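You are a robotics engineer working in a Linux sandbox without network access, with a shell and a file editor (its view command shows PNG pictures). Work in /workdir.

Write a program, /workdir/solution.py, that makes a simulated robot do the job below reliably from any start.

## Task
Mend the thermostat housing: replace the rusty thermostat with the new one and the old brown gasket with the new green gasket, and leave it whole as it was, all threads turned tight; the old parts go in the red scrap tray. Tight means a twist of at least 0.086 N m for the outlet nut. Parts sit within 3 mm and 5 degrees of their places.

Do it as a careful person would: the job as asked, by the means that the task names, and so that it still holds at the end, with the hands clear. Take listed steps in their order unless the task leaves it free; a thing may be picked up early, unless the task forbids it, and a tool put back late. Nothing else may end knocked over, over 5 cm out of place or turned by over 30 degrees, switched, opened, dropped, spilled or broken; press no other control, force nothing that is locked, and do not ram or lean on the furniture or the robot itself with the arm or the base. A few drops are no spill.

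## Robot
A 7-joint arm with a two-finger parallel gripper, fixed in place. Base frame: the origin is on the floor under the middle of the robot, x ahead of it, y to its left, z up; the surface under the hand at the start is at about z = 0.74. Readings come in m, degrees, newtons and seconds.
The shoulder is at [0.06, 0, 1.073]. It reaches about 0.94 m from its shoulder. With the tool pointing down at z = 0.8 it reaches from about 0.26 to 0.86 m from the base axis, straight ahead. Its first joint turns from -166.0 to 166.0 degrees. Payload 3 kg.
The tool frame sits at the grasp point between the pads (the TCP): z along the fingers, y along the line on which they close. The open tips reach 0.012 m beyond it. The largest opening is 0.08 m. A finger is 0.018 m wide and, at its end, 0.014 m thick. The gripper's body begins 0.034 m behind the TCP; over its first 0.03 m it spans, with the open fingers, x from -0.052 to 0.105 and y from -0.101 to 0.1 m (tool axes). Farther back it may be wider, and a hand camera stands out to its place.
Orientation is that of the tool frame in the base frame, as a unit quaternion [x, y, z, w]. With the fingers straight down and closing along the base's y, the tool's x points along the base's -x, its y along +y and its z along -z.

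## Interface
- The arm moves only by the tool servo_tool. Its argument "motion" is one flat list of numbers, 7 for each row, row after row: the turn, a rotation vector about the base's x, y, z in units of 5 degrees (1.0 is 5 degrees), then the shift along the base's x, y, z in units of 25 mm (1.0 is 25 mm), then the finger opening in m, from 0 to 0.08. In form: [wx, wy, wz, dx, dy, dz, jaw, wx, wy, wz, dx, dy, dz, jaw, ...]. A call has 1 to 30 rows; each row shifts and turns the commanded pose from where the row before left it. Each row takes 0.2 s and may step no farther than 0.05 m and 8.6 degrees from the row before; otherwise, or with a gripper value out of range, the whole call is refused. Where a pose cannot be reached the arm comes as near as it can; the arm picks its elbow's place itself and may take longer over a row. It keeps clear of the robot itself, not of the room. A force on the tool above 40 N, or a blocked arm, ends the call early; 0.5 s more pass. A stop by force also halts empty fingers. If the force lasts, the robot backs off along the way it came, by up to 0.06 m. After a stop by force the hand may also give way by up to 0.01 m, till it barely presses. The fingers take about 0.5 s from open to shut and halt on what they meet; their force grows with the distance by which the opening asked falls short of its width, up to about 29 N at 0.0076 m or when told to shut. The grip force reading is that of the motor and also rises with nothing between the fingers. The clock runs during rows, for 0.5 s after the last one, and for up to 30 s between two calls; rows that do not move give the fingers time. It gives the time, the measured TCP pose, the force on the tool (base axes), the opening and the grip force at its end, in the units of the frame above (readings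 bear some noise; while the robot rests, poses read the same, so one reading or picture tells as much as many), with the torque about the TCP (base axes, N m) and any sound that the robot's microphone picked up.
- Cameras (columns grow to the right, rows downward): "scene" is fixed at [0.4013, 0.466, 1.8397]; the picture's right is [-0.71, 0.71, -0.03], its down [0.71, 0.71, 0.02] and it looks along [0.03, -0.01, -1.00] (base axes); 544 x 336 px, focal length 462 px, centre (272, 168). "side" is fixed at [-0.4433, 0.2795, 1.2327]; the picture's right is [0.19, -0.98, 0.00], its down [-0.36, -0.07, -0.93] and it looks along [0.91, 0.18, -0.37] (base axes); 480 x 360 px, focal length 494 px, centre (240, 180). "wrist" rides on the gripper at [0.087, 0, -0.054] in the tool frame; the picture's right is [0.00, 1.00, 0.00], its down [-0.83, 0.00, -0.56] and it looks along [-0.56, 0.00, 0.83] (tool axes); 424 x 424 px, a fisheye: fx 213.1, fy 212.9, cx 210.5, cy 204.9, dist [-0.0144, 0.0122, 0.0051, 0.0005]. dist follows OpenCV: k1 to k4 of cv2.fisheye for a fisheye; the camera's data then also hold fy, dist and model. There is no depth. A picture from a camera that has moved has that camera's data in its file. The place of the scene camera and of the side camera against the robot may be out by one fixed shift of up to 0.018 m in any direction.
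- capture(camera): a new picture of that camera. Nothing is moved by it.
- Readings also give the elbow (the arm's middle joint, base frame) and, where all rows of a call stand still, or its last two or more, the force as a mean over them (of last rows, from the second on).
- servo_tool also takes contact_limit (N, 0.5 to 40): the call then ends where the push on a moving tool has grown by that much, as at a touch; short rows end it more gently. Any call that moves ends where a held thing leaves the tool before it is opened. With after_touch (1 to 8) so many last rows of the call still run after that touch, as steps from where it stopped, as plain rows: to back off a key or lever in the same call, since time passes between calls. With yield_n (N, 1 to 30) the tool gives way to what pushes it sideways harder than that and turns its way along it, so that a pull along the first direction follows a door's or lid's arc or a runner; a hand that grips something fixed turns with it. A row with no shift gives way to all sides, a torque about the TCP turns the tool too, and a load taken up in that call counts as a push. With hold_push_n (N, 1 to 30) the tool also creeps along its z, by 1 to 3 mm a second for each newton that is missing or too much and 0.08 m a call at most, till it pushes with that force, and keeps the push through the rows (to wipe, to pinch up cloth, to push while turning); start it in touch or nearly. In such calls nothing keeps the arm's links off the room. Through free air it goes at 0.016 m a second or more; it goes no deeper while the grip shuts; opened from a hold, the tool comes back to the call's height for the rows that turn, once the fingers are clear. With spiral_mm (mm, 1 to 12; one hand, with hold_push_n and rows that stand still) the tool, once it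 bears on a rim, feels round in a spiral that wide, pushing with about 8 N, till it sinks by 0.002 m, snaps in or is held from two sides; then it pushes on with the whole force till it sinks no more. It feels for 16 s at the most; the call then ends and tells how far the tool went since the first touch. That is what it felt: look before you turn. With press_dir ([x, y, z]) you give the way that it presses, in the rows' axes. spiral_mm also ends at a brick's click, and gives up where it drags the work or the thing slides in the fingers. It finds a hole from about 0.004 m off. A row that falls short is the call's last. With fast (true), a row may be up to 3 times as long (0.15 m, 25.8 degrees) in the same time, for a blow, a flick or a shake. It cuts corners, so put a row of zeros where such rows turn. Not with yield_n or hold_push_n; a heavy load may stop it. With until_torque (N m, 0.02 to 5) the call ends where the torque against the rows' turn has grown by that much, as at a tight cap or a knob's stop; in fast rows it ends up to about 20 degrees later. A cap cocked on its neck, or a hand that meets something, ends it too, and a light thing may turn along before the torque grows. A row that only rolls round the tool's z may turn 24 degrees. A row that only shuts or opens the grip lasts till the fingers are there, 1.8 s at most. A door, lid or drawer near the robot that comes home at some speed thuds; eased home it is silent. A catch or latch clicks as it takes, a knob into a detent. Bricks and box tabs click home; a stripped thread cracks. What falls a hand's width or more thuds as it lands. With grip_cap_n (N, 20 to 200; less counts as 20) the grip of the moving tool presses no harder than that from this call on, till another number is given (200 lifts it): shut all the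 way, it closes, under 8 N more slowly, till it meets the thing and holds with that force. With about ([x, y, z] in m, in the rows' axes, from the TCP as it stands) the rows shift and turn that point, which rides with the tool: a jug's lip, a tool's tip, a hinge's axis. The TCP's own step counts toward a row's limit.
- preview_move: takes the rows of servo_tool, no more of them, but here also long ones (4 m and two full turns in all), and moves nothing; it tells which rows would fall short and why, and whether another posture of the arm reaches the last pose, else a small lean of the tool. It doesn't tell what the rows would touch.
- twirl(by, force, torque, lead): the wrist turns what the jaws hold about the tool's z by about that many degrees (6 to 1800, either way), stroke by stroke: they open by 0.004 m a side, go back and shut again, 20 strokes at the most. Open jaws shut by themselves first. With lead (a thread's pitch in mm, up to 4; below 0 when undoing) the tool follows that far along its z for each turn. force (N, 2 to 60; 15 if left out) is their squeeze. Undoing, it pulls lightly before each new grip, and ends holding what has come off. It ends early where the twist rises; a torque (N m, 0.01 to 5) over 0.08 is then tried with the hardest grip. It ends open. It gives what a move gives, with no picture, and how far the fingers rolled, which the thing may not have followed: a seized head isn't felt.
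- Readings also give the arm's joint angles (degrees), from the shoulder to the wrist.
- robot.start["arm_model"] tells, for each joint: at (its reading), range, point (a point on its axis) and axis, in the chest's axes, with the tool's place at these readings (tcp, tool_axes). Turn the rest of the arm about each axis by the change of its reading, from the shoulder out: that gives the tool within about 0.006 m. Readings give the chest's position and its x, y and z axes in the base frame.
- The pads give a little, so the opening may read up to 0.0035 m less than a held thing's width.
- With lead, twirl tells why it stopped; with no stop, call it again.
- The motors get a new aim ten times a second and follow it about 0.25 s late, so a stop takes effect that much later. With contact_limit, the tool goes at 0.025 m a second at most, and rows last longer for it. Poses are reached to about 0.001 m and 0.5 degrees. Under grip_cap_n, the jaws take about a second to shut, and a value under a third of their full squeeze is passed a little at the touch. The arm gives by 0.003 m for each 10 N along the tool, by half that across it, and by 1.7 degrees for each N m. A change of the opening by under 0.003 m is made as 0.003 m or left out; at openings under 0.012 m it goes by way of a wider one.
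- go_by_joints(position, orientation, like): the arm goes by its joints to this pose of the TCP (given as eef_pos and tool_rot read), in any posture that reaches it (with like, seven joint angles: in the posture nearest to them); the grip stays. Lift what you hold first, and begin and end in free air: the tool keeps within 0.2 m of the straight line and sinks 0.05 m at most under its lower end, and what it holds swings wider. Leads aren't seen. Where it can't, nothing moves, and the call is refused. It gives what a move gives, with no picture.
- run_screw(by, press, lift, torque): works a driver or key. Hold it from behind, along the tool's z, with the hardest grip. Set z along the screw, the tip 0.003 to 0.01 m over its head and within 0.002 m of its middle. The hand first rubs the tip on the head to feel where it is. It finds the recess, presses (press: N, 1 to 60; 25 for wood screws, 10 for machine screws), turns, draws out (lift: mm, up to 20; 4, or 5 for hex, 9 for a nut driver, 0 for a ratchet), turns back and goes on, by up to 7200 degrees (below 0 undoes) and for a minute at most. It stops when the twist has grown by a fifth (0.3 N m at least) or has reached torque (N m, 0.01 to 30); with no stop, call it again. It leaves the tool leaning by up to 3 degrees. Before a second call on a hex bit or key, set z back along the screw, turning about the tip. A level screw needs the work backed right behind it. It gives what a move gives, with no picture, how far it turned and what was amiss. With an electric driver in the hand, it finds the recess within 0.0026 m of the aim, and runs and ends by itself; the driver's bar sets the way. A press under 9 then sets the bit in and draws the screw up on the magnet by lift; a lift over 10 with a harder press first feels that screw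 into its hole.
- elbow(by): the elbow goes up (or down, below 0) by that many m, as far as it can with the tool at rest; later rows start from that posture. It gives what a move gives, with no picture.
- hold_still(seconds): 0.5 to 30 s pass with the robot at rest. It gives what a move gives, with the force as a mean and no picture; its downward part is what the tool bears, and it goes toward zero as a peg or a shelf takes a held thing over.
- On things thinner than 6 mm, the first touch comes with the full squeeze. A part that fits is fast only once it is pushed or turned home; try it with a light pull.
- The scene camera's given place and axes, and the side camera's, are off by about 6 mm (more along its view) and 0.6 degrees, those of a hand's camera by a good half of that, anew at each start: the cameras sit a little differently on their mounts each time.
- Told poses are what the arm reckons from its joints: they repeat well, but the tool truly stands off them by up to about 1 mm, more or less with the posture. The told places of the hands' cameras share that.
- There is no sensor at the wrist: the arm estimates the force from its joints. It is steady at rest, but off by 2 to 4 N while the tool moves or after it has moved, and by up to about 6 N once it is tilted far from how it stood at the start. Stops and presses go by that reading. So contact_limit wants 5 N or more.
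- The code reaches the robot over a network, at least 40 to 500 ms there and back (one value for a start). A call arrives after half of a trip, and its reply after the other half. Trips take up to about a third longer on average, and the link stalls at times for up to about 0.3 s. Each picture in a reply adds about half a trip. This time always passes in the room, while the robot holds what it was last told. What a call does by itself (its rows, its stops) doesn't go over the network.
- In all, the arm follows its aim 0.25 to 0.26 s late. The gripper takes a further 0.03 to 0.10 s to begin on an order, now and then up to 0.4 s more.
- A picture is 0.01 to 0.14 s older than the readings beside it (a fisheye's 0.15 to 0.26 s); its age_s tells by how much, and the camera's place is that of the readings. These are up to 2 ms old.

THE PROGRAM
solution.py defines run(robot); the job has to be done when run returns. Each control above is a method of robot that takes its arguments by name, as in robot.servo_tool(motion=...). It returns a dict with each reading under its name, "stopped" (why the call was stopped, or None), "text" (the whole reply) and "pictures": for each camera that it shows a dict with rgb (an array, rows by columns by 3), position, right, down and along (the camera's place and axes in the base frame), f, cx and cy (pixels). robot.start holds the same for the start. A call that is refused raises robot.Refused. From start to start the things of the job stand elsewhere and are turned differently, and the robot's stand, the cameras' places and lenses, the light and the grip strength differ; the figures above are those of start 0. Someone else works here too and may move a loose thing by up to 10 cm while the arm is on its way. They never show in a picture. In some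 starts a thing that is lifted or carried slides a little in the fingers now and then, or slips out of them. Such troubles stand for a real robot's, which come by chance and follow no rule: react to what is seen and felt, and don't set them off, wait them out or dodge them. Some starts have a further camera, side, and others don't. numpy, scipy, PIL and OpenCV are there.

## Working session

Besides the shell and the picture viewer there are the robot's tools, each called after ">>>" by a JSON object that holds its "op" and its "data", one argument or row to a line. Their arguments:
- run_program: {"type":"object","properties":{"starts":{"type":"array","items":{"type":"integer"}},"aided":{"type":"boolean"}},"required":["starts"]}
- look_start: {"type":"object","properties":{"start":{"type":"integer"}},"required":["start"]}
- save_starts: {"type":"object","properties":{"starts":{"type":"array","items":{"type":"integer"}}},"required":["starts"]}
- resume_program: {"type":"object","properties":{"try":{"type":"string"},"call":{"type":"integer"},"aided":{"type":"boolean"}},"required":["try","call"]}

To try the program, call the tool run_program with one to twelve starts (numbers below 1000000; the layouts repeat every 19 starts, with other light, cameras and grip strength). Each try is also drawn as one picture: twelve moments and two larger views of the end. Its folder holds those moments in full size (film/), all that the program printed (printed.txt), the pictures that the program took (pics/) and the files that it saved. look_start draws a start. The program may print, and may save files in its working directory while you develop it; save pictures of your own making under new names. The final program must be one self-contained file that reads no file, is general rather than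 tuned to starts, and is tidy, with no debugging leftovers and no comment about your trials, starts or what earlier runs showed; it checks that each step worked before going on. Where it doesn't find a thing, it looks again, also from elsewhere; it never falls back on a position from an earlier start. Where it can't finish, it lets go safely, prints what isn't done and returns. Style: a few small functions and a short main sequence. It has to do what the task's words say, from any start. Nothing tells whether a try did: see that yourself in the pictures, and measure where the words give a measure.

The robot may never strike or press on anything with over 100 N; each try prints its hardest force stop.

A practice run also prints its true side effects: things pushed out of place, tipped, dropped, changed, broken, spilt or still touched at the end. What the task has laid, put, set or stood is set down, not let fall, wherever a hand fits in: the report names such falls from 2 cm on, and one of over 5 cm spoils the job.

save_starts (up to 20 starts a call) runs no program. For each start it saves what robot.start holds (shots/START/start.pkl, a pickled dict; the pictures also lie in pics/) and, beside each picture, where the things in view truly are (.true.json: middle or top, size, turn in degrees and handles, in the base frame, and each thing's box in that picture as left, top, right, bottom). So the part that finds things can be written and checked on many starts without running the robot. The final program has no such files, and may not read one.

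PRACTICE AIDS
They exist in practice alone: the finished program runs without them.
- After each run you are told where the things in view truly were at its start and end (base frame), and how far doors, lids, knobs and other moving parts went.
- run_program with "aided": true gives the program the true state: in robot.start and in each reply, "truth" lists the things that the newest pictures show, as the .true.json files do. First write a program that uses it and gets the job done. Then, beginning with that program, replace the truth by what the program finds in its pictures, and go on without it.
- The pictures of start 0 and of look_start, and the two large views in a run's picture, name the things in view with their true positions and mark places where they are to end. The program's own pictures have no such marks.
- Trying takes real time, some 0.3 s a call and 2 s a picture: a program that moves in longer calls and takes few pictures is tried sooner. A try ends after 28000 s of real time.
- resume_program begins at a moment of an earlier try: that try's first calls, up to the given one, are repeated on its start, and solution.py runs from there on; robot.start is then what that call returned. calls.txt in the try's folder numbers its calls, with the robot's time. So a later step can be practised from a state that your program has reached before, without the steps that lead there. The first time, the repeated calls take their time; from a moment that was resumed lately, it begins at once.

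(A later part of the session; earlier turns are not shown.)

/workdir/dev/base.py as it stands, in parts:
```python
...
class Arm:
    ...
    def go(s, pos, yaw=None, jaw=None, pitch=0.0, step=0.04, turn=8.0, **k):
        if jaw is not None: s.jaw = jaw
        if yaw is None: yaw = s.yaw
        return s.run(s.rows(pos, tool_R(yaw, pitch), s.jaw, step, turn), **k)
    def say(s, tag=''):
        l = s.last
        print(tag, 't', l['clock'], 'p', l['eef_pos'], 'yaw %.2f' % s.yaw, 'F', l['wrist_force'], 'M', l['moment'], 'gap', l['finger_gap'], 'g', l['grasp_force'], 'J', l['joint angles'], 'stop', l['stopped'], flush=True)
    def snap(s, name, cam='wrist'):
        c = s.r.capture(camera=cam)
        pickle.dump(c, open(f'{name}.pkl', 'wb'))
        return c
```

>>> {"op": "run_program", "data": {
  "starts": [0],
  "aided": true
}}

```text
start 0: the program ran to its end; ended at 49 s after 42 calls; force stops 0; side effects: none; picture: runs/002_start0/film.png
truly, at the start (base frame, m): new thermostat middle [0.335, 0.357, 0.765], turned 130.0 degrees; new green gasket middle [0.65, 0.204, 0.749], turned 30.0 degrees; water outlet middle [0.481, 0.481, 0.85], turned -45.0 degrees; outlet nut middle [0.444, 0.518, 0.829], turned -45.0 degrees; outlet nut middle [0.518, 0.444, 0.829], turned -45.0 degrees; rusty thermostat middle [0.481, 0.481, 0.805], turned -45.0 degrees; old brown gasket middle [0.473, 0.473, 0.819], turned -45.0 degrees; red scrap tray inside top [0.276, 0.686, 0.744], turned -45.0 degrees; thermostat rest middle [0.587, 0.318, 0.756], turned -45.0 degrees
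truly, at the end (base frame, m): new thermostat middle [0.335, 0.357, 0.765], turned 130.0 degrees; new green gasket middle [0.65, 0.204, 0.749], turned 30.0 degrees; water outlet middle [0.481, 0.481, 0.85], turned -45.0 degrees; outlet nut middle [0.444, 0.518, 0.829], turned -45.0 degrees; outlet nut middle [0.518, 0.444, 0.829], turned -45.0 degrees; old brown gasket middle [0.473, 0.473, 0.819], turned -45.0 degrees; red scrap tray inside top [0.276, 0.686, 0.744], turned -45.0 degrees; leaflet middle [0.634, 0.681, 0.873], turned -33.0 degrees; thermostat rest middle [0.587, 0.318, 0.756], turned -45.0 degrees; red scrap tray middle [0.276, 0.686, 0.755], turned -45.0 degrees
tool's z of", 'chest position', 'chest axes', 'truth', 'pictures'] []
taken ['stopped', 'text', 'taken', 'truth', 'pictures']
 t 3.1 p [0.4668, 0.4668, 0.9209] yaw 44.92 F [-0.5, -2.2, 1.5] M [0.26, -0.08, 0.15] gap 0.0799 g 0.1 J [49.7, 22.2, -0.8, 111.7, 0.2, 45.6, 3.9] stop None
 t 4.3 p [0.4312, 0.4315, 0.8993] yaw 44.92 F [1.1, -0.2, 0.1] M [0.16, 0.13, 0.01] gap 0.0799 g 0.0 J [49.8, 17.4, -0.5, 123.0, 0.1, 39.6, 4.3] stop None
 t 8.7 p [0.5169, 0.4453, 0.9205] yaw 135.33 F [-1.2, 0.0, 0.2] M [-0.09, -0.07, 0.2] gap 0.0799 g 0.1 J [33.7, 25.9, 11.5, 106.3, -6.5, 48.8, -86.9] stop None
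 t 9.9 p [0.5233, 0.4391, 0.8649] yaw 134.72 F [-2.9, -1.2, -0.3] M [0.1, -0.2, 0.07] gap 0.0799 g 0.1 J [33.4, 31.2, 10.7, 107.3, -8.0, 42.2, -86.2] stop None
 t 17.5 p [0.4445, 0.5159, 0.9195] yaw -45.03 F [2.1, 0.2, -0.3] M [-0.02, 0.38, 0.16] gap 0.0799 g 0.1 J [67.2, 27.0, -15.4, 105.6, 9.7, 48.4, 92.1] stop None
 t 18.7 p [0.4386, 0.524, 0.8648] yaw -44.77 F [-0.2, -0.5, 0.5] M [0.13, -0.03, 0.32] gap 0.0799 g 0.0 J [66.9, 32.9, -13.8, 105.0, 10.7, 43.7, 92.2] stop None
 t 24.6 p [0.3351, 0.3571, 0.85] yaw 45.03 F [1.2, 0.1, -1.2] M [0.14, 0.2, 0.24] gap 0.0799 g 0.1 J [64.1, 8.9, -11.1, 147.0, 4.5, 24.2, 4.1] stop None
 t 25.7 p [0.3356, 0.3582, 0.8127] yaw 39.62 F [0.4, -0.6, -0.6] M [-0.02, -0.04, 0.21] gap 0.0799 g 0.1 J [63.5, 15.3, -9.6, 146.0, 8.2, 19.0, 6.8] stop None
 t 28.9 p [0.3351, 0.3561, 0.8112] yaw 130.46 F [-0.8, -0.3, -0.4] M [0.05, -0.26, 0.2] gap 0.0799 g 0.0 J [45.5, 15.3, 6.0, 146.4, -4.9, 18.4, -74.6] stop None
 t 35.6 p [0.649, 0.2043, 0.8505] yaw 29.80 F [0.1, -2.6, 0.5] M [0.37, -0.08, 0.12] gap 0.0799 g 0.0 J [29.6, 30.7, -10.9, 110.8, 8.4, 39.1, -16.1] stop None
 t 36.9 p [0.6501, 0.2041, 0.8] yaw 29.91 F [-1.9, 0.0, -0.1] M [0.06, -0.18, 0.17] gap 0.0799 g 0.1 J [28.4, 36.7, -9.3, 109.7, 9.6, 34.2, -17.0] stop None
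 t 40.1 p [0.6501, 0.2046, 0.7995] yaw 120.41 F [-0.5, -0.4, 1.3] M [0.23, -0.06, 0.14] gap 0.0799 g 0.0 J [11.0, 36.8, 8.2, 109.3, -8.4, 35.0, -95.9] stop None
 t 43.4 p [0.65, 0.2032, 0.799] yaw 29.80 F [-0.1, -0.7, -0.1] M [0.13, 0.02, 0.14] gap 0.0197 g 0.0 J [28.8, 36.9, -9.9, 109.5, 10.1, 34.6, -17.3] stop None
 t 44.4 p [0.6502, 0.2032, 0.7998] yaw 30.02 F [0.0, 0.3, -0.2] M [0.01, 0.0, 0.08] gap 0.0 g 22.6 J [28.8, 36.7, -9.9, 109.6, 10.1, 34.7, -17.4] stop None
 t 49.0 p [0.482, 0.4819, 0.9998] yaw 44.82 F [0.8, -3.5, 0.7] M [0.34, -0.03, 0.21] gap 0.0797 g 0.0 J [49.7, 11.4, -1.4, 126.6, -6.8, 12.2, 9.9] stop None
```

```bash
cd /workdir; ls -R runs/002_start0 | head -100; head -c 3000 runs/002_start0/printed.txt; head -20 runs/002_start0/calls.txt | cut -c1-300
```

```text
runs/002_start0:
c0.pkl
calls.txt
film
film.png
g0.pkl
g1.pkl
g2.pkl
g3.pkl
g4.pkl
h0.pkl
h1.pkl
h2.pkl
h3.pkl
h4.pkl
h4s.pkl
h5.pkl
h6.pkl
h6s.pkl
pics
printed.txt
solution.py
t0.pkl
t1.pkl
t2.pkl

runs/002_start0/film:
00_0s.png
01_6s.png
02_11s.png
03_11s.png
04_17s.png
05_23s.png
06_29s.png
07_34s.png
08_40s.png
09_40s.png
10_47s.png
11_49s.png

runs/002_start0/pics:
000_scene.json
000_scene.png
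000_side.json
000_side.png
000_wrist.json
000_wrist.png
002_wrist.json
002_wrist.png
004_wrist.json
004_wrist.png
006_wrist.json
006_wrist.png
010_wrist.json
010_wrist.png
012_wrist.json
012_wrist.png
013_side.json
013_side.png
019_wrist.json
019_wrist.png
021_wrist.json
021_wrist.png
022_side.json
022_side.png
027_wrist.json
027_wrist.png
029_wrist.json
029_wrist.png
032_wrist.json
032_wrist.png
037_wrist.json
037_wrist.png
039_wrist.json
039_wrist.png
042_wrist.json
042_wrist.png
044_wrist.json
044_wrist.png
046_wrist.json
046_wrist.png
050_wrist.json
050_wrist.png
['Refused', '__class__', '__copy__', '__deepcopy__', '__delattr__', '__dict__', '__dir__', '__doc__', '__eq__', '__firstlineno__', '__format__', '__ge__', '__getattr__', '__getattribute__', '__getstate__', '__gt__', '__hash__', '__init__', '__init_subclass__', '__le__', '__lt__', '__module__', '__ne__', '__new__', '__reduce__', '__reduce_ex__', '__repr__', '__setattr__', '__sizeof__', '__static_attributes__', '__str__', '__subclasshook__', '__weakref__', '_answer', '_n', 'start']
 t 1.8 p [0.4674, 0.467, 0.9998] yaw 45.03 F [-0.5, -0.9, 0.8] M [-0.01, 0.05, 0.02] gap 0.0799 g 0.0 J [50.2, 16.4, -1.4, 107.5, 0.4, 56.5, 3.5] stop None
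clock: 1.8
eef_pos: [0.4674, 0.467, 0.9998]
tool_rot: [-0.383, 0.924, -0.002, -0.003]
wrist_force: [-0.5, -0.9, 0.8]
moment: [-0.01, 0.05, 0.02]
finger_gap: 0.0799
grasp_force: 0.0
joint angles: [50.2, 16.4, -1.4, 107.5, 0.4, 56.5, 3.5]
elbow: [0.1689, 0.1281, 1.353]
joints allow a turn about the tool's z of: [120.0, -220.0]
chest position: [-0.0002, -0.0002, 1.073]
chest axes: [[1.0, 0.0, 0.0001], [0.0, 1.0, 0.0001], [-0.0001, -0.0001, 1.0]] ['stopped', 'text', 'clock', 'eef_pos', 'tool_rot', 'wrist_force', 'moment', 'finger_gap', 'grasp_force', 'joint angles', 'elbow', "joints allow a turn about the tool's z of", 'chest position', 'chest axes', 'truth', 'pictures'] []
taken ['stopped', 'text', 'taken', 'truth', 'pictures']
 t 3.1 p [0.4668, 0.4668, 0.9209] yaw 44.92 F [-0.5, -2.2, 1.5] M [0.26, -0.08, 0.15] gap 0.0799 g 0.1 J [49.7, 22.2, -0.8, 111.7, 0.2, 45.6, 3.9] stop None
 t 4.3 p [0.4312, 0.4315, 0.8993] yaw 44.92 F [1.1, -0.2, 0.1] M [0.16, 0.13, 0.01] gap 0.0799 g 0.0 J [49.8, 17.4, -0.5, 123.0, 0.1, 39.6, 4.3] stop None
 t 8.7 p [0.5169, 0.4453, 0.9205] yaw 135.33 F [-1.2, 0.0, 0.2] M [-0.09, -0.07, 0.2] gap 0.0799 g 0.1 J [33.7, 25.9, 11.5, 106.3, -6.5, 48.8, -86.9] stop None
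 t 9.9 p [0.5233, 0.4391, 0.8649] yaw 134.72 F [-2.9, -1.2, -0.3] M [0.1, -0.2, 0.07] gap 0.0799 g 0.1 J [33.4, 31.2, 10.7, 107.3, -8.0, 42.2, -86.2] stop None
 t 17.5 p [0.4445, 0.5159, 0.9195] yaw -45.03 F [2.1, 0.2, -0.3] M [-0.02, 0.38, 0.16] gap 0.0799 g 0.1 J [67.2, 27.0, -15.4, 105.6, 9.7, 48.4, 92.1] stop None
 t 18.7 p [0.4386, 0.524, 0.8648] yaw -44.77 F [-0.2, -0.5, 0.5] M [0.13, -0.03, 0.32] gap 0.0799 g 0.0 J [66.9, 32.9, -13.8, 105.0, 10.7, 43.7, 92.2] stop None
 t 24.6 p [0.3351, 0.3571, 0.85] yaw 45.03 F [1.2, 0.1, -1.2] M [0.14, 0.2, 0.24] gap 0.0799 g 0.1 J [64.1, 8.9, -11.1, 147.0, 4.5, 24.2, 4.1] stop None
 t 25.7 p [0.3356, 0.3582, 0.8127] yaw 39.62 F [0.4, -0.6, -0.6] M [-0.02, -0.04, 0.21] gap 0.0799 g 0.1 J [63.5, 15.3, -9.6, 146.0, 8.2, 19.0, 6.8] stop None
 t 28.9 p [0.3351, 0.3561, 0.8112] yaw 130.46 F [-0.8, -0.3, -0.4] M [0.05, -0.26, 0.2] gap 0.0799 g 0.0 J [45.5, 15.3, 6.0, 146.4, -4.9, 18.4, -74.6] stop None
 t 35.6 p [0.649, 0.2043, 0.8505] yaw 29.80 F [0.1, -2.6, 0.5] M [0.37, -0.08, 0.12] gap 0.0799 g 0.0 J [29.6, 30.7, -10.9, 110.8, 8.4, 39.1, -16.1] stop None
 t 36.9 p [0.6501, 0.2041, 0.8] yaw 29.1 1.8 s servo_tool
2 1.9 s capture
3 3.1 s servo_tool
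4 3.2 s capture
5 4.3 s servo_tool
6 4.4 s capture
7 5.5 s servo_tool
8 8.7 s servo_tool
9 8.8 s capture
10 9.9 s servo_tool
11 10.1 s capture
12 10.3 s capture
13 11.4 s servo_tool
14 14.4 s servo_tool
15 17.5 s servo_tool
16 17.6 s capture
17 18.7 s servo_tool
18 18.9 s capture
19 19.1 s capture
20 20.4 s servo_tool
```

```bash
cd /workdir; cat > dev/mont.py <<'EOF'
import sys,pickle,cv2,numpy as np
def load(f):
    if f.endswith('.pkl'):
        c=pickle.load(open(f,'rb'))
        return list(c['pictures'].values())[0]['rgb'][...,::-1]
    return cv2.imread(f)
out,scale,cols=sys.argv[1],float(sys.argv[2]),int(sys.argv[3])
crop=None; fs=sys.argv[4:]
if ',' in fs[0]: crop=[int(x) for x in fs[0].split(',')]; fs=fs[1:]
ims=[]
for f in fs:
    im=load(f)
    if crop: im=im[crop[1]:crop[3],crop[0]:crop[2]]
    im=cv2.resize(im,None,fx=scale,fy=scale,interpolation=cv2.INTER_CUBIC)
    cv2.putText(im,f.split('/')[-1],(4,14),0,0.5,(0,255,255),1)
    ims.append(im)
h=max(i.shape[0] for i in ims); w=max(i.shape[1] for i in ims)
ims=[cv2.copyMakeBorder(i,0,h-i.shape[0],0,w-i.shape[1],0) for i in ims]
while len(ims)%cols: ims.append(ims[0]*0)
cv2.imwrite(out,np.vstack([np.hstack(ims[i:i+cols]) for i in range(0,len(ims),cols)]))
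EOF
R=runs/002_start0; python3 dev/mont.py tmp/a.png 2 2 $R/h1.pkl $R/h2.pkl $R/h4.pkl $R/h6.pkl;  python3 dev/mont.py tmp/b.png 2 2 $R/t1.pkl $R/t2.pkl $R/g1.pkl $R/g3.pkl; python3 dev/mont.py tmp/c.png 3 2 100,40,380,280 $R/h4s.pkl $R/h6s.pkl
```

```text
(no output)
```

View /workdir/tmp/a.png

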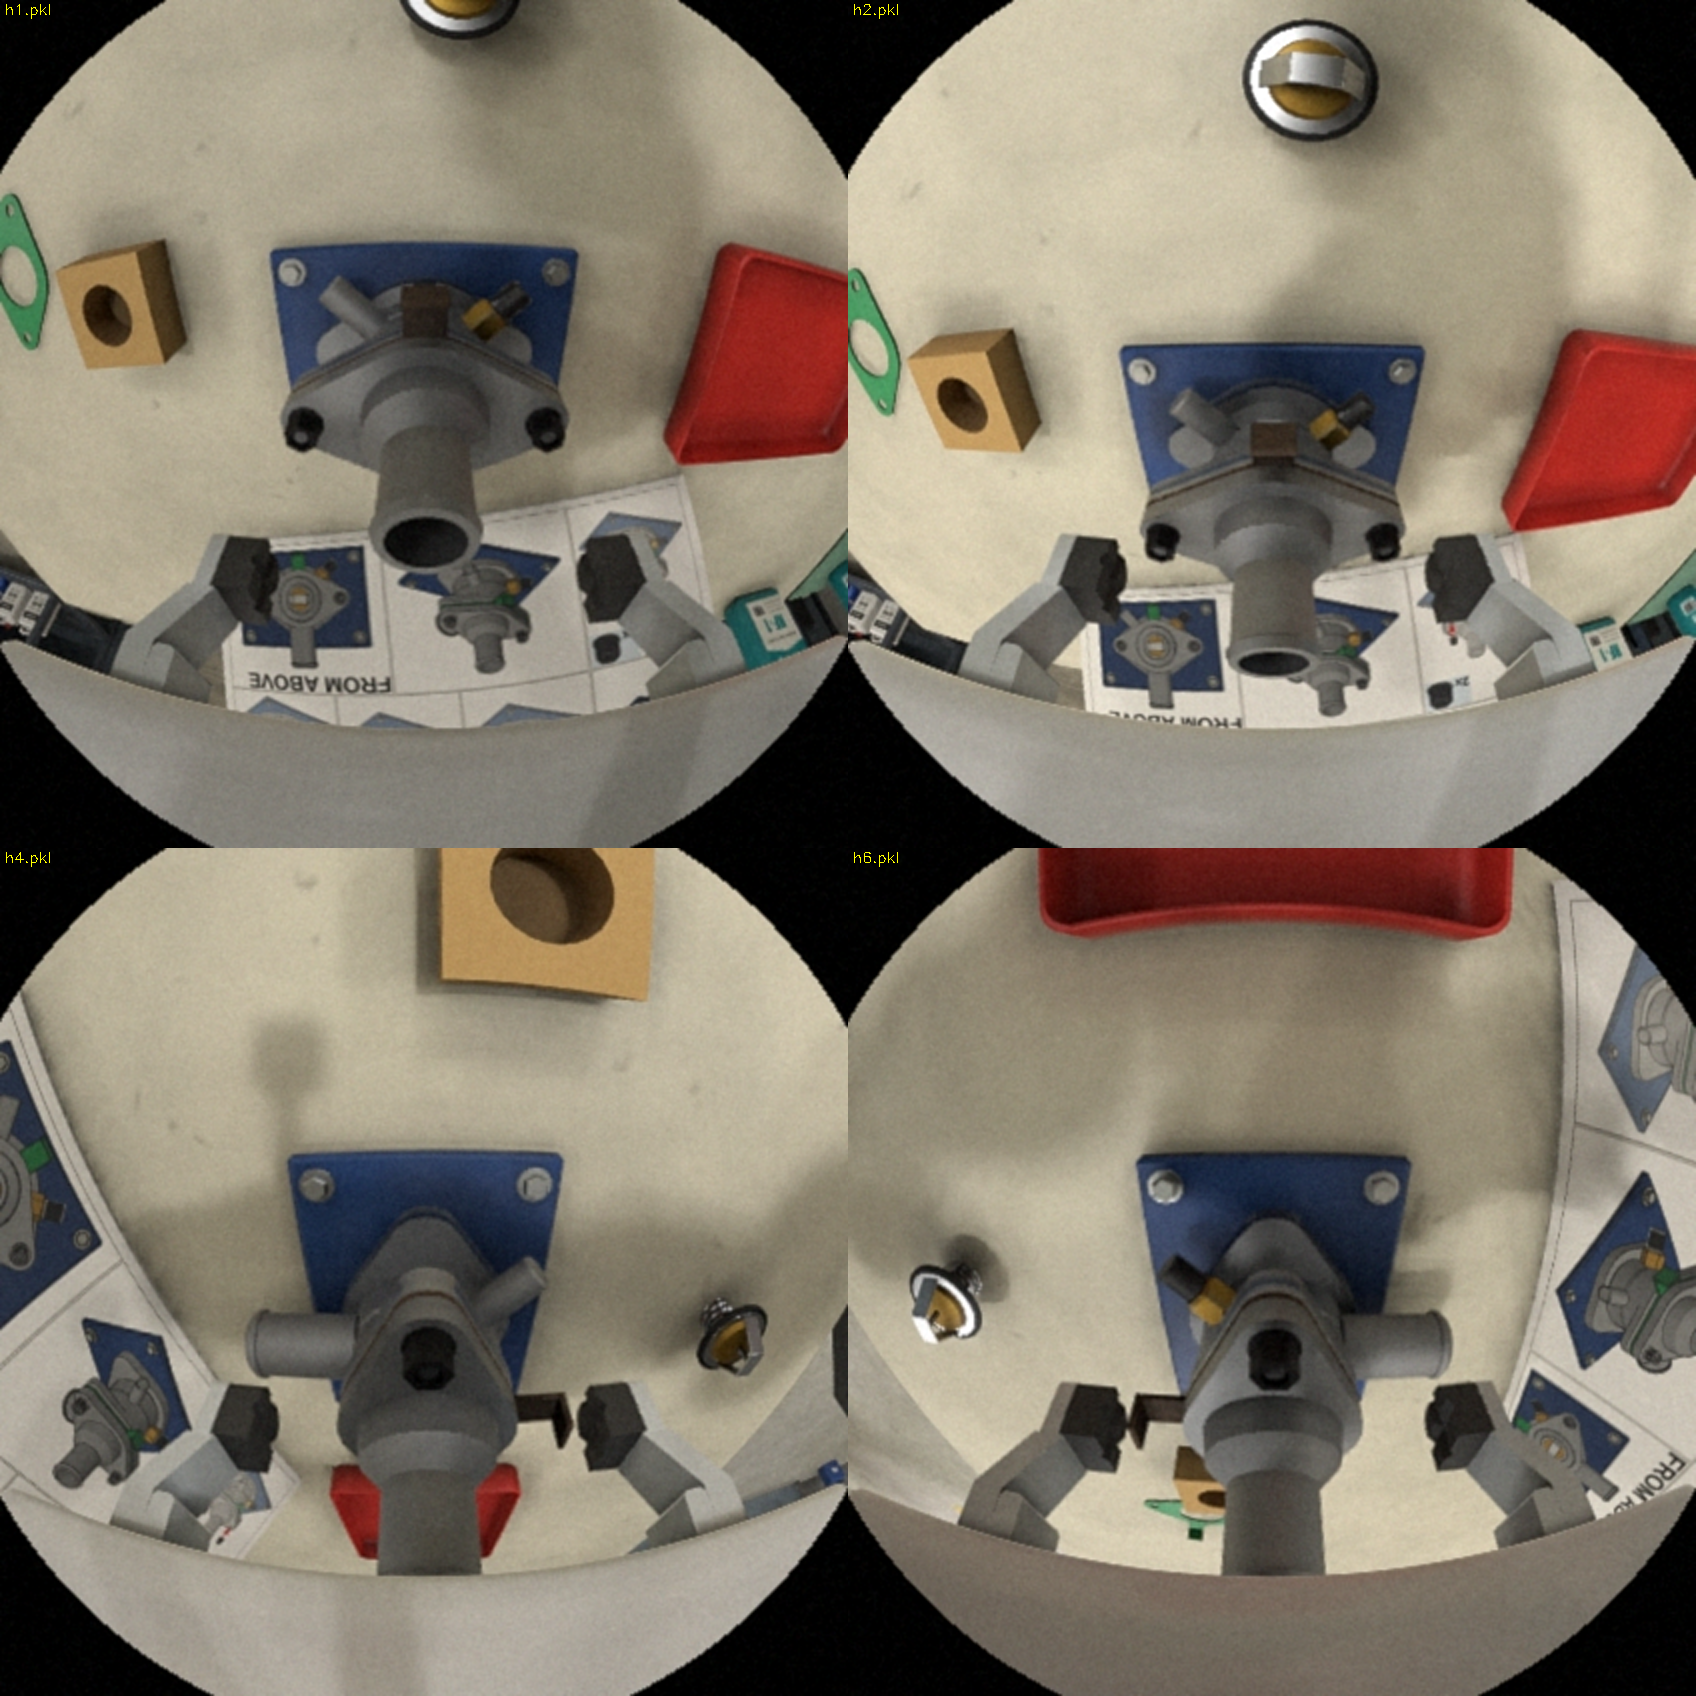

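View /workdir/tmp/b.png

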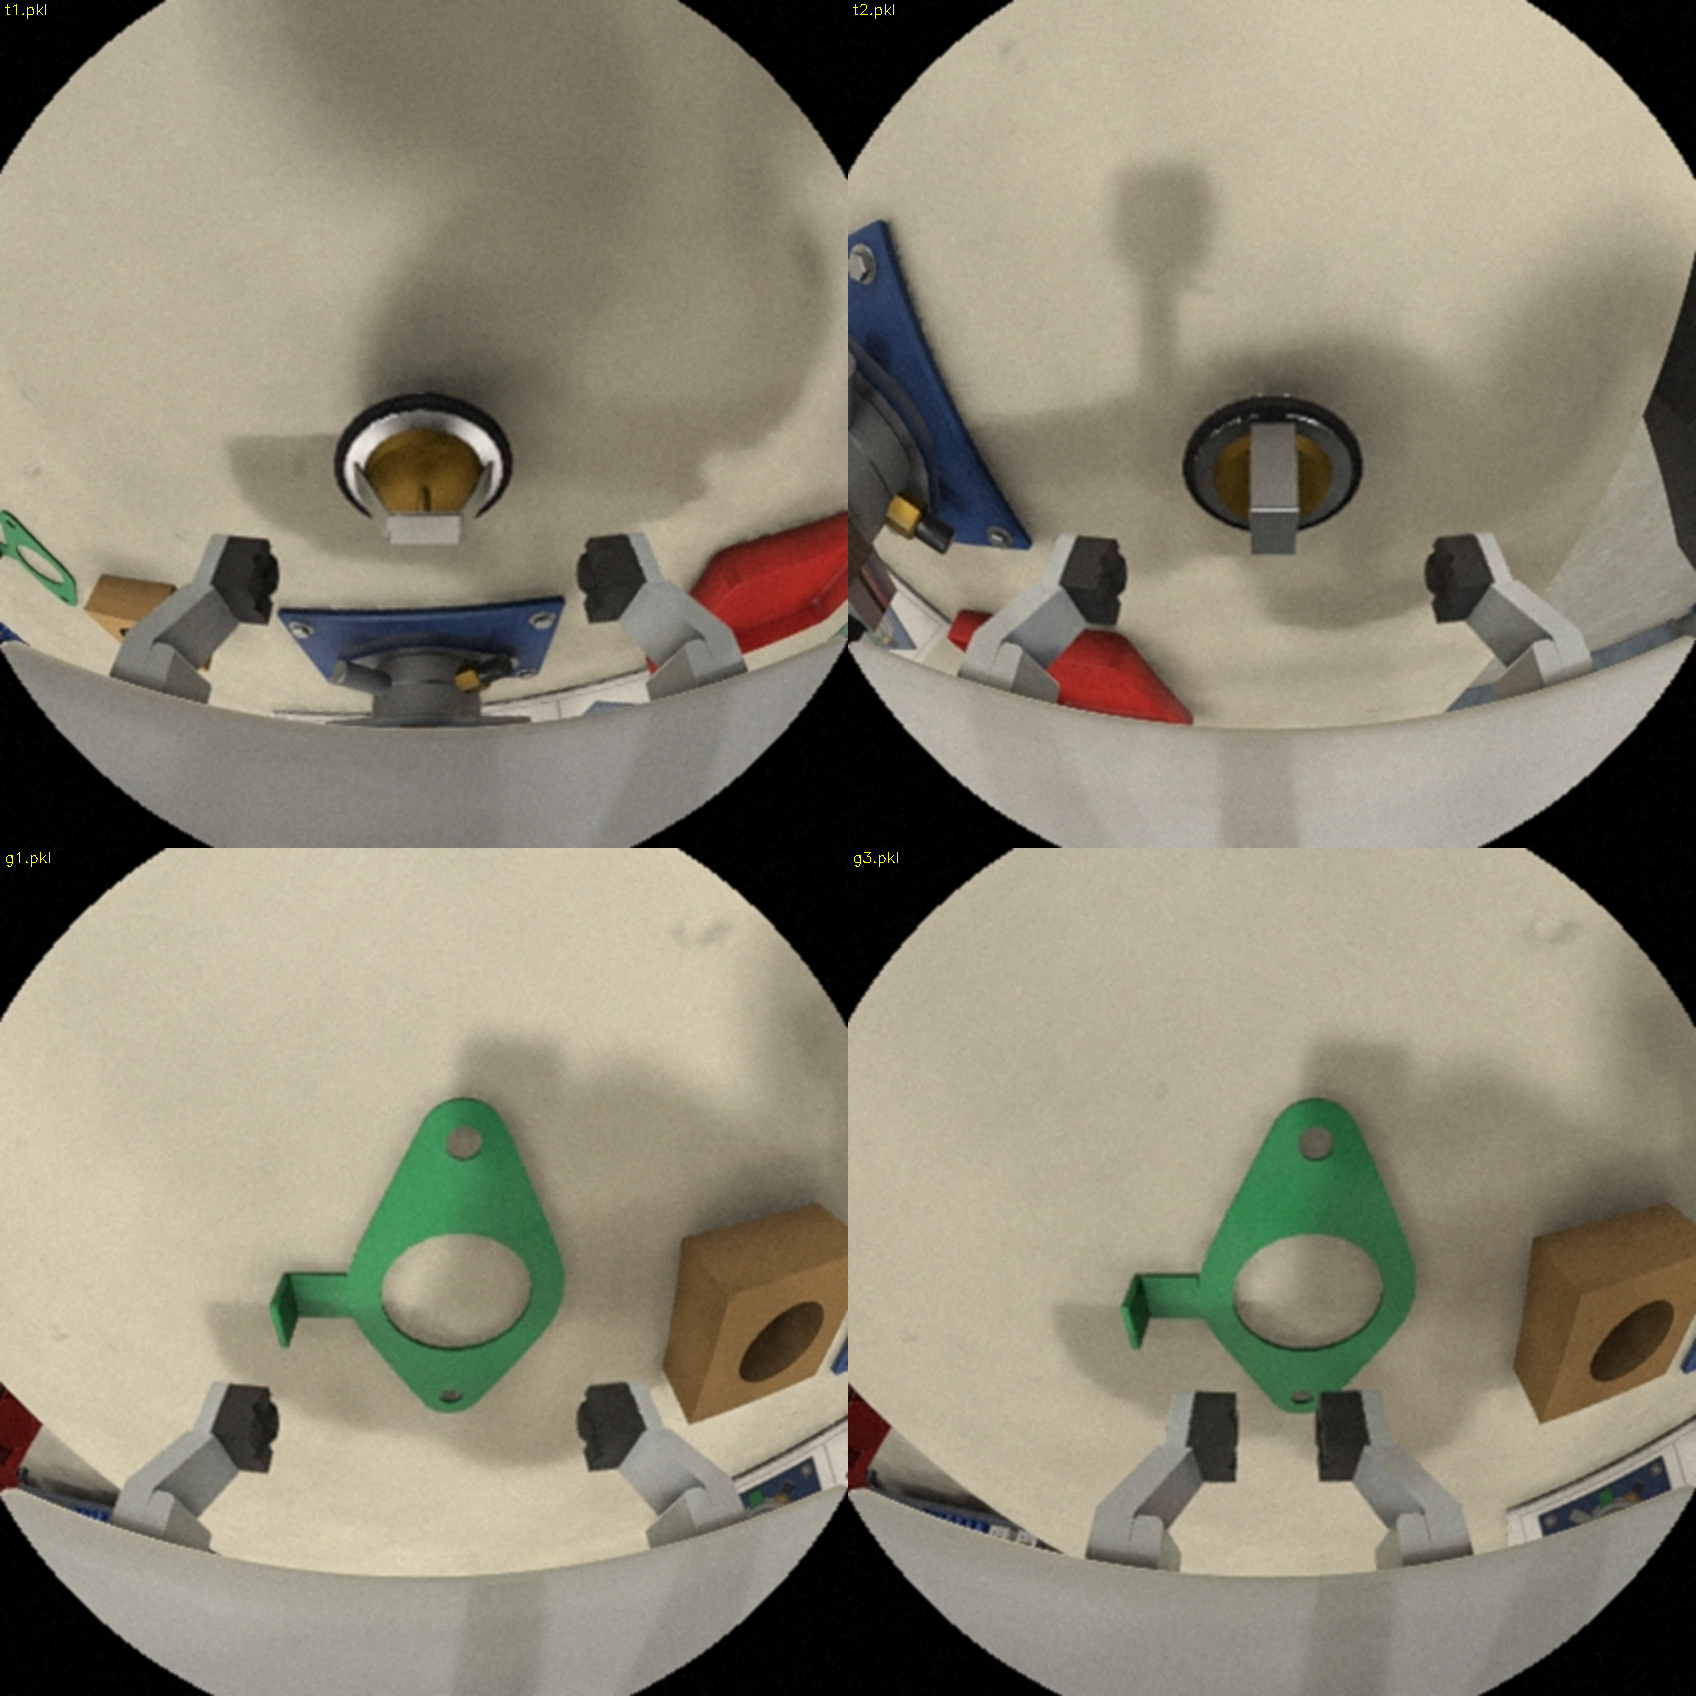

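View /workdir/tmp/c.png

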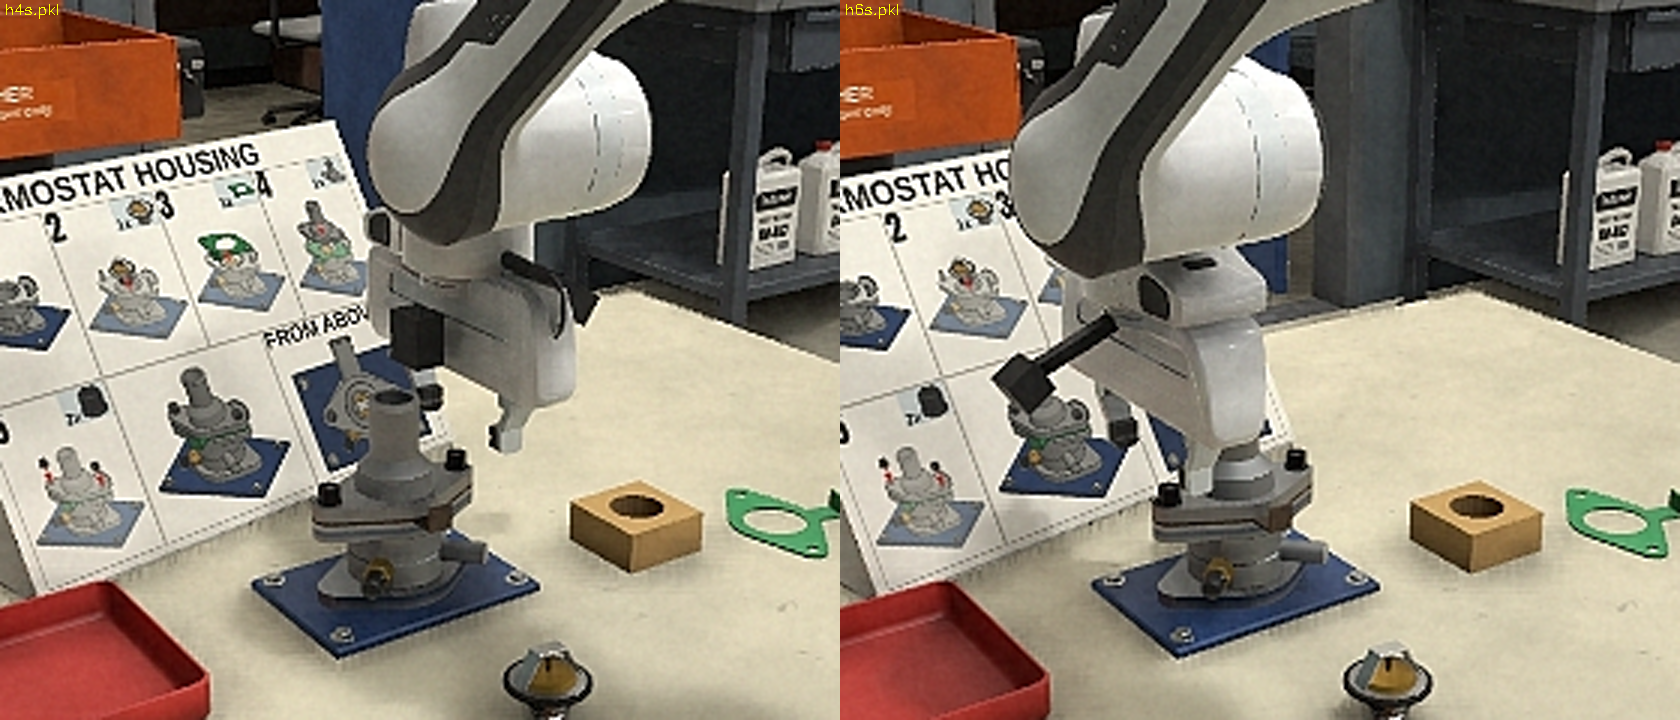

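```bash
cd /workdir; R=runs/002_start0; python3 dev/mont.py tmp/a.png 5 2 130,200,300,330 $R/h4.pkl $R/h6.pkl $R/g3.pkl $R/g4.pkl; python3 -c "
import pickle
c=pickle.load(open('$R/h4.pkl','rb')); p=c['pictures']['wrist']; print({k:v for k,v in p.items() if k!='rgb'}); print(c['truth']); print(c['taken'],c['text'])"
```

```text
{'position': array([0.5852, 0.3774, 0.9174]), 'right': array([-7.105e-01, -7.037e-01,  1.000e-04]), 'down': array([-0.5806,  0.5864,  0.5649]), 'along': array([-0.3975,  0.4013, -0.8251]), 'f': 213.1, 'cx': 210.5, 'cy': 204.9, 'fy': 212.9, 'dist': array([-0.0144,  0.0122,  0.0051,  0.0005]), 'model': 'fisheye', 'age_s': 0.21}
[{'name': 'new thermostat', 'centre': [0.335, 0.357, 0.765], 'size': [0.054, 0.054, 0.051], 'yaw': 130.0, 'tilt': 0, 'foot_top_z': [0.74, 0.791]}, {'name': 'new green gasket', 'centre': [0.65, 0.204, 0.749], 'size': [0.128, 0.093, 0.018], 'yaw': 30.0, 'tilt': 0, 'foot_top_z': [0.74, 0.758]}, {'name': 'water outlet', 'centre': [0.481, 0.481, 0.85], 'size': [0.128, 0.072, 0.074], 'yaw': -45.0, 'tilt': 0, 'foot_top_z': [0.813, 0.887]}, {'name': 'outlet nut', 'centre': [0.444, 0.518, 0.829], 'size': [0.017, 0.017, 0.012], 'yaw': -45.0, 'tilt': 0, 'foot_top_z': [0.823, 0.835]}, {'name': 'outlet nut', 'centre': [0.518, 0.444, 0.829], 'size': [0.017, 0.017, 0.012], 'yaw': -45.0, 'tilt': 0, 'foot_top_z': [0.823, 0.835]}, {'name': 'rusty thermostat', 'centre': [0.481, 0.481, 0.805], 'size': [0.054, 0.054, 0.051], 'yaw': -45.0, 'tilt': 0, 'foot_top_z': [0.78, 0.831]}, {'name': 'old brown gasket', 'centre': [0.473, 0.473, 0.819], 'size': [0.128, 0.093, 0.018], 'yaw': -45.0, 'tilt': 0, 'foot_top_z': [0.81, 0.828]}, {'name': 'red scrap tray inside', 'top': [0.276, 0.686, 0.744], 'size': [0.204, 0.144], 'yaw': -45.0}, {'name': 'thermostat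 rest', 'centre': [0.587, 0.318, 0.756], 'size': [0.07, 0.07, 0.032], 'yaw': -45.0, 'tilt': 0, 'foot_top_z': [0.74, 0.772]}, {'name': 'leaflet', 'centre': [0.634, 0.681, 0.873], 'size': [0.42, 0.193, 0.265], 'yaw': -33.0, 'tilt': 0, 'foot_top_z': [0.74, 1.005]}, {'name': 'red scrap tray', 'centre': [0.276, 0.686, 0.755], 'size': [0.22, 0.16, 0.03], 'yaw': -45.0, 'tilt': 0, 'foot_top_z': [0.74, 0.77]}]
 taken
```

View /workdir/tmp/a.png

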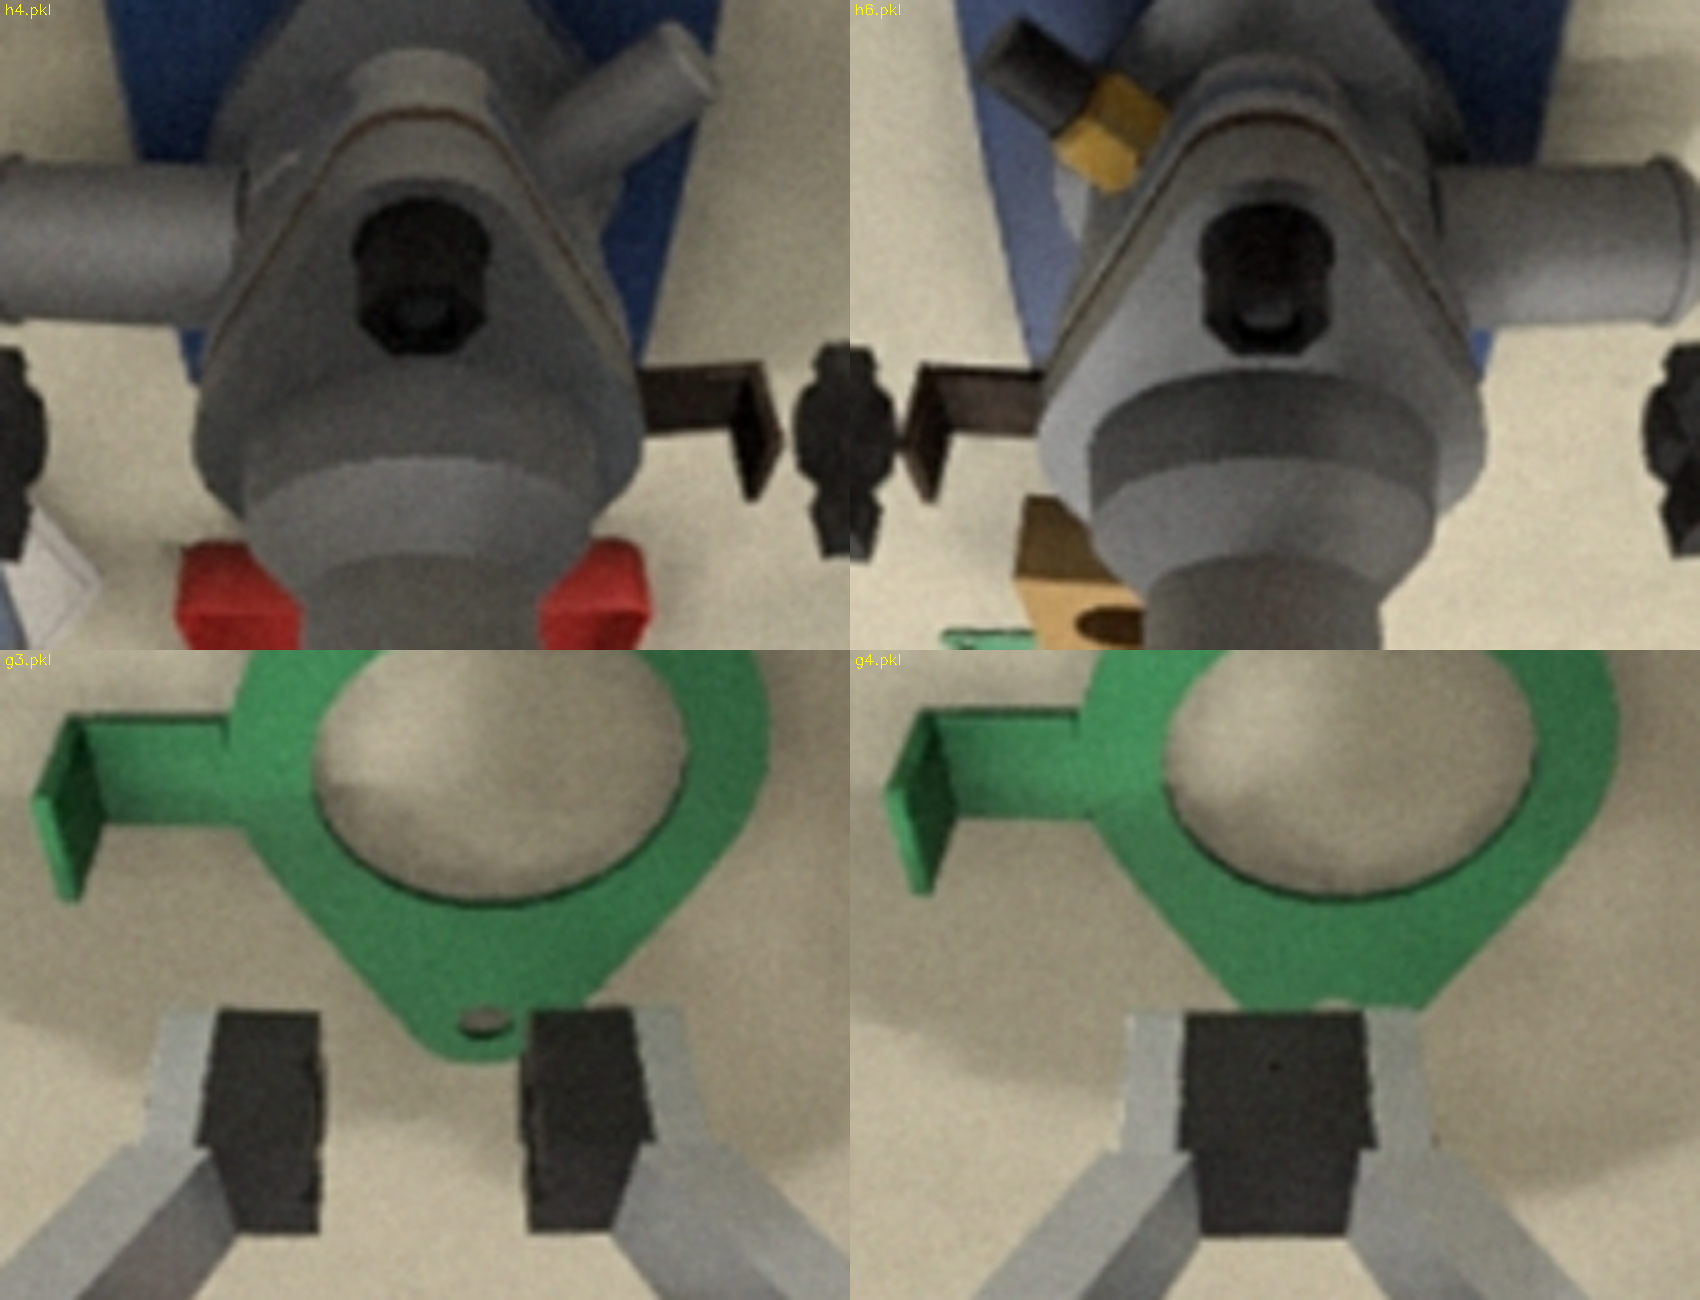

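```bash
cd /workdir; cat > dev/e2.py <<'EOF'
def run(robot):
    a = Arm(robot)
    H = np.array([0.481, 0.481]); u = np.array([1, 1]) / 2 ** .5; v = np.array([-1, 1]) / 2 ** .5
    N = H - 0.052 * v
    print(N)
    a.go([*N, 0.95], 135, jaw=0.03); a.say()
    for i in range(4):
        a.go([*N, 0.95], 135); a.say('corr')
    a.run([[0,0,0,0,0,0,0.03]]); a.say('zero')
    for i in range(6):
        a.run([[0,0,0,0.008,0,0,0.03]]); a.say('+0.2mm')
    for i in range(4):
        a.run([[0,0,0.04,0,0,0,0.03]]); a.say('+0.2deg')
    a.go([*N, 0.87], 135); a.say()
    a.go([*N, 0.87], 135); a.say()
    a.go([*N, 0.838], 135, contact_limit=8); a.say('down'); print(a.last['text'])
    a.snap('n0'); a.snap('n0s', 'side')
    for y in (155, 165, 170, 175, 180, 185, 190):
        a.go([*N, 0.838], y, turn=3, until_torque=0.3); a.say(y)
        if a.last['stopped']: break
    a.snap('n1'); a.snap('n1s', 'side')
    for y in (135, 115, 105, 100, 95, 90, 85, 80):
        a.go([*N, 0.838], y, turn=3, until_torque=0.3); a.say(y)
        if a.last['stopped']: break
    a.snap('n2'); a.snap('n2s', 'side')
    a.go([*N, 0.838], 105); a.go([*N, 0.838], 105); a.say()
    a.go([*N, 0.838], 105, jaw=0.0); a.say('grip'); print(a.last['text'])
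    a.snap('n3')
    for i in range(6):
        a.run([[0,0,2,0,0,0,0.0]][:0] + [[0,0,1,0,0,0,0.0]]*2); a.say('turn')
    c = a.snap('n4'); print([t for t in c['truth'] if 'nut' in t['name']])
    a.go([*N, 0.838], 165, jaw=0.025); a.say('open')
    c = a.snap('n5'); print([t for t in c['truth'] if 'nut' in t['name']])
EOF
cat dev/base.py dev/e2.py > solution.py
```

```text
(no output)
```

>>> {"op": "run_program", "data": {
  "starts": [0],
  "aided": true
}}

```text
start 0: the program ran to its end; ended at 39 s after 40 calls; force stops 0; side effects: stat outlet is still touched; picture: runs/003_start0/film.png
truly, at the start (base frame, m): new thermostat middle [0.335, 0.357, 0.765], turned 130.0 degrees; new green gasket middle [0.65, 0.204, 0.749], turned 30.0 degrees; water outlet middle [0.481, 0.481, 0.85], turned -45.0 degrees; outlet nut middle [0.444, 0.518, 0.829], turned -45.0 degrees; outlet nut middle [0.518, 0.444, 0.829], turned -45.0 degrees; rusty thermostat middle [0.481, 0.481, 0.805], turned -45.0 degrees; old brown gasket middle [0.473, 0.473, 0.819], turned -45.0 degrees; red scrap tray inside top [0.276, 0.686, 0.744], turned -45.0 degrees; thermostat rest middle [0.587, 0.318, 0.756], turned -45.0 degrees
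truly, at the end (base frame, m): new thermostat middle [0.335, 0.357, 0.765], turned 130.0 degrees; new green gasket middle [0.65, 0.204, 0.749], turned 30.0 degrees; water outlet middle [0.481, 0.481, 0.85], turned -45.0 degrees; outlet nut middle [0.444, 0.518, 0.829], turned -45.0 degrees; outlet nut middle [0.518, 0.444, 0.829], turned 14.0 degrees; rusty thermostat middle [0.481, 0.481, 0.805], turned -45.0 degrees; old brown gasket middle [0.473, 0.473, 0.819], turned -45.0 degrees; red scrap tray inside top [0.276, 0.686, 0.744], turned -45.0 degrees; thermostat rest middle [0.587, 0.318, 0.756], turned -45.0 degrees; leaflet middle [0.634, 0.681, 0.873], turned -33.0 degrees; red scrap tray middle [0.276, 0.686, 0.755], turned -45.0 degrees
4449, 0.8427] yaw 105.37 F [-3.6, -5.4, 17.7] M [0.92, 0.28, 0.31] gap 0.0305 g 0.1 J [48.4, 33.3, -4.6, 107.3, 5.0, 39.2, -64.7] stop None
grip t 30.9 p [0.5177, 0.4448, 0.8426] yaw 104.70 F [-8.2, -7.8, 27.1] M [1.24, 0.58, 0.43] gap 0.0122 g 28.1 J [48.4, 33.3, -4.6, 107.1, 5.1, 39.6, -64.1] stop None
clock: 30.9
eef_pos: [0.5177, 0.4448, 0.8426]
tool_rot: [0.792, -0.611, -0.006, -0.002]
wrist_force: [-8.2, -7.8, 27.1]
moment: [1.24, 0.58, 0.43]
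finger_gap: 0.0122
grasp_force: 28.1
joint angles: [48.4, 33.3, -4.6, 107.1, 5.1, 39.6, -64.1]
elbow: [0.226, 0.1771, 1.2919]
joints allow a turn about the tool's z of: [210.0, -180.0]
chest position: [-0.0007, -0.0009, 1.0729]
chest axes: [[1.0, 0.0, 0.0007], [0.0, 1.0, 0.0006], [-0.0007, -0.0006, 1.0]]
turn t 32.1 p [0.5178, 0.4451, 0.8428] yaw 113.10 F [-6.6, -6.6, 28.4] M [0.62, 1.39, -0.45] gap 0.0122 g 29.0 J [46.6, 33.8, -2.7, 105.9, 3.5, 41.7, -71.4] stop None
turn t 33.1 p [0.5175, 0.4451, 0.843] yaw 123.19 F [-6.5, -8.2, 29.4] M [0.72, 1.32, -0.56] gap 0.0122 g 29.1 J [44.7, 33.6, -0.6, 106.1, 1.5, 41.4, -80.1] stop None
turn t 34.2 p [0.5173, 0.4449, 0.843] yaw 133.23 F [-9.2, -6.8, 28.4] M [0.57, 1.15, -0.42] gap 0.0122 g 29.0 J [44.2, 33.5, -0.1, 106.3, 0.9, 41.1, -89.7] stop None
turn t 35.2 p [0.5173, 0.4446, 0.8433] yaw 143.39 F [-8.5, -6.6, 29.1] M [0.56, 1.19, -0.41] gap 0.0122 g 29.1 J [42.3, 33.4, 2.0, 106.6, -1.3, 40.7, -98.4] stop None
turn t 36.3 p [0.5174, 0.4444, 0.8433] yaw 153.51 F [-10.3, -8.5, 29.6] M [0.13, 0.94, -0.26] gap 0.0122 g 28.9 J [40.4, 33.5, 4.0, 106.4, -3.5, 41.1, -107.1] stop None
turn t 37.3 p [0.5177, 0.4441, 0.8433] yaw 163.56 F [-7.7, -8.0, 29.9] M [0.15, 1.22, -0.39] gap 0.0122 g 29.0 J [38.3, 33.5, 6.2, 106.7, -5.4, 40.6, -115.8] stop None
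[{'name': 'outlet nut', 'centre': [0.444, 0.518, 0.829], 'size': [0.017, 0.017, 0.012], 'yaw': -45.0, 'tilt': 0, 'foot_top_z': [0.823, 0.835]}, {'name': 'outlet nut', 'centre': [0.518, 0.444, 0.829], 'size': [0.017, 0.017, 0.012], 'yaw': 14.0, 'tilt': 0, 'foot_top_z': [0.823, 0.835]}]
open t 38.4 p [0.5193, 0.4473, 0.8425] yaw 165.64 F [-6.2, -4.2, 35.0] M [0.98, 0.89, 0.13] gap 0.0252 g 0.1 J [37.3, 33.4, 7.2, 107.6, -5.3, 37.8, -118.2] stop None
[{'name': 'outlet nut', 'centre': [0.444, 0.518, 0.829], 'size': [0.017, 0.017, 0.012], 'yaw': -45.0, 'tilt': 0, 'foot_top_z': [0.823, 0.835]}, {'name': 'outlet nut', 'centre': [0.518, 0.444, 0.829], 'size': [0.017, 0.017, 0.012], 'yaw': 14.0, 'tilt': 0, 'foot_top_z': [0.823, 0.835]}]
```

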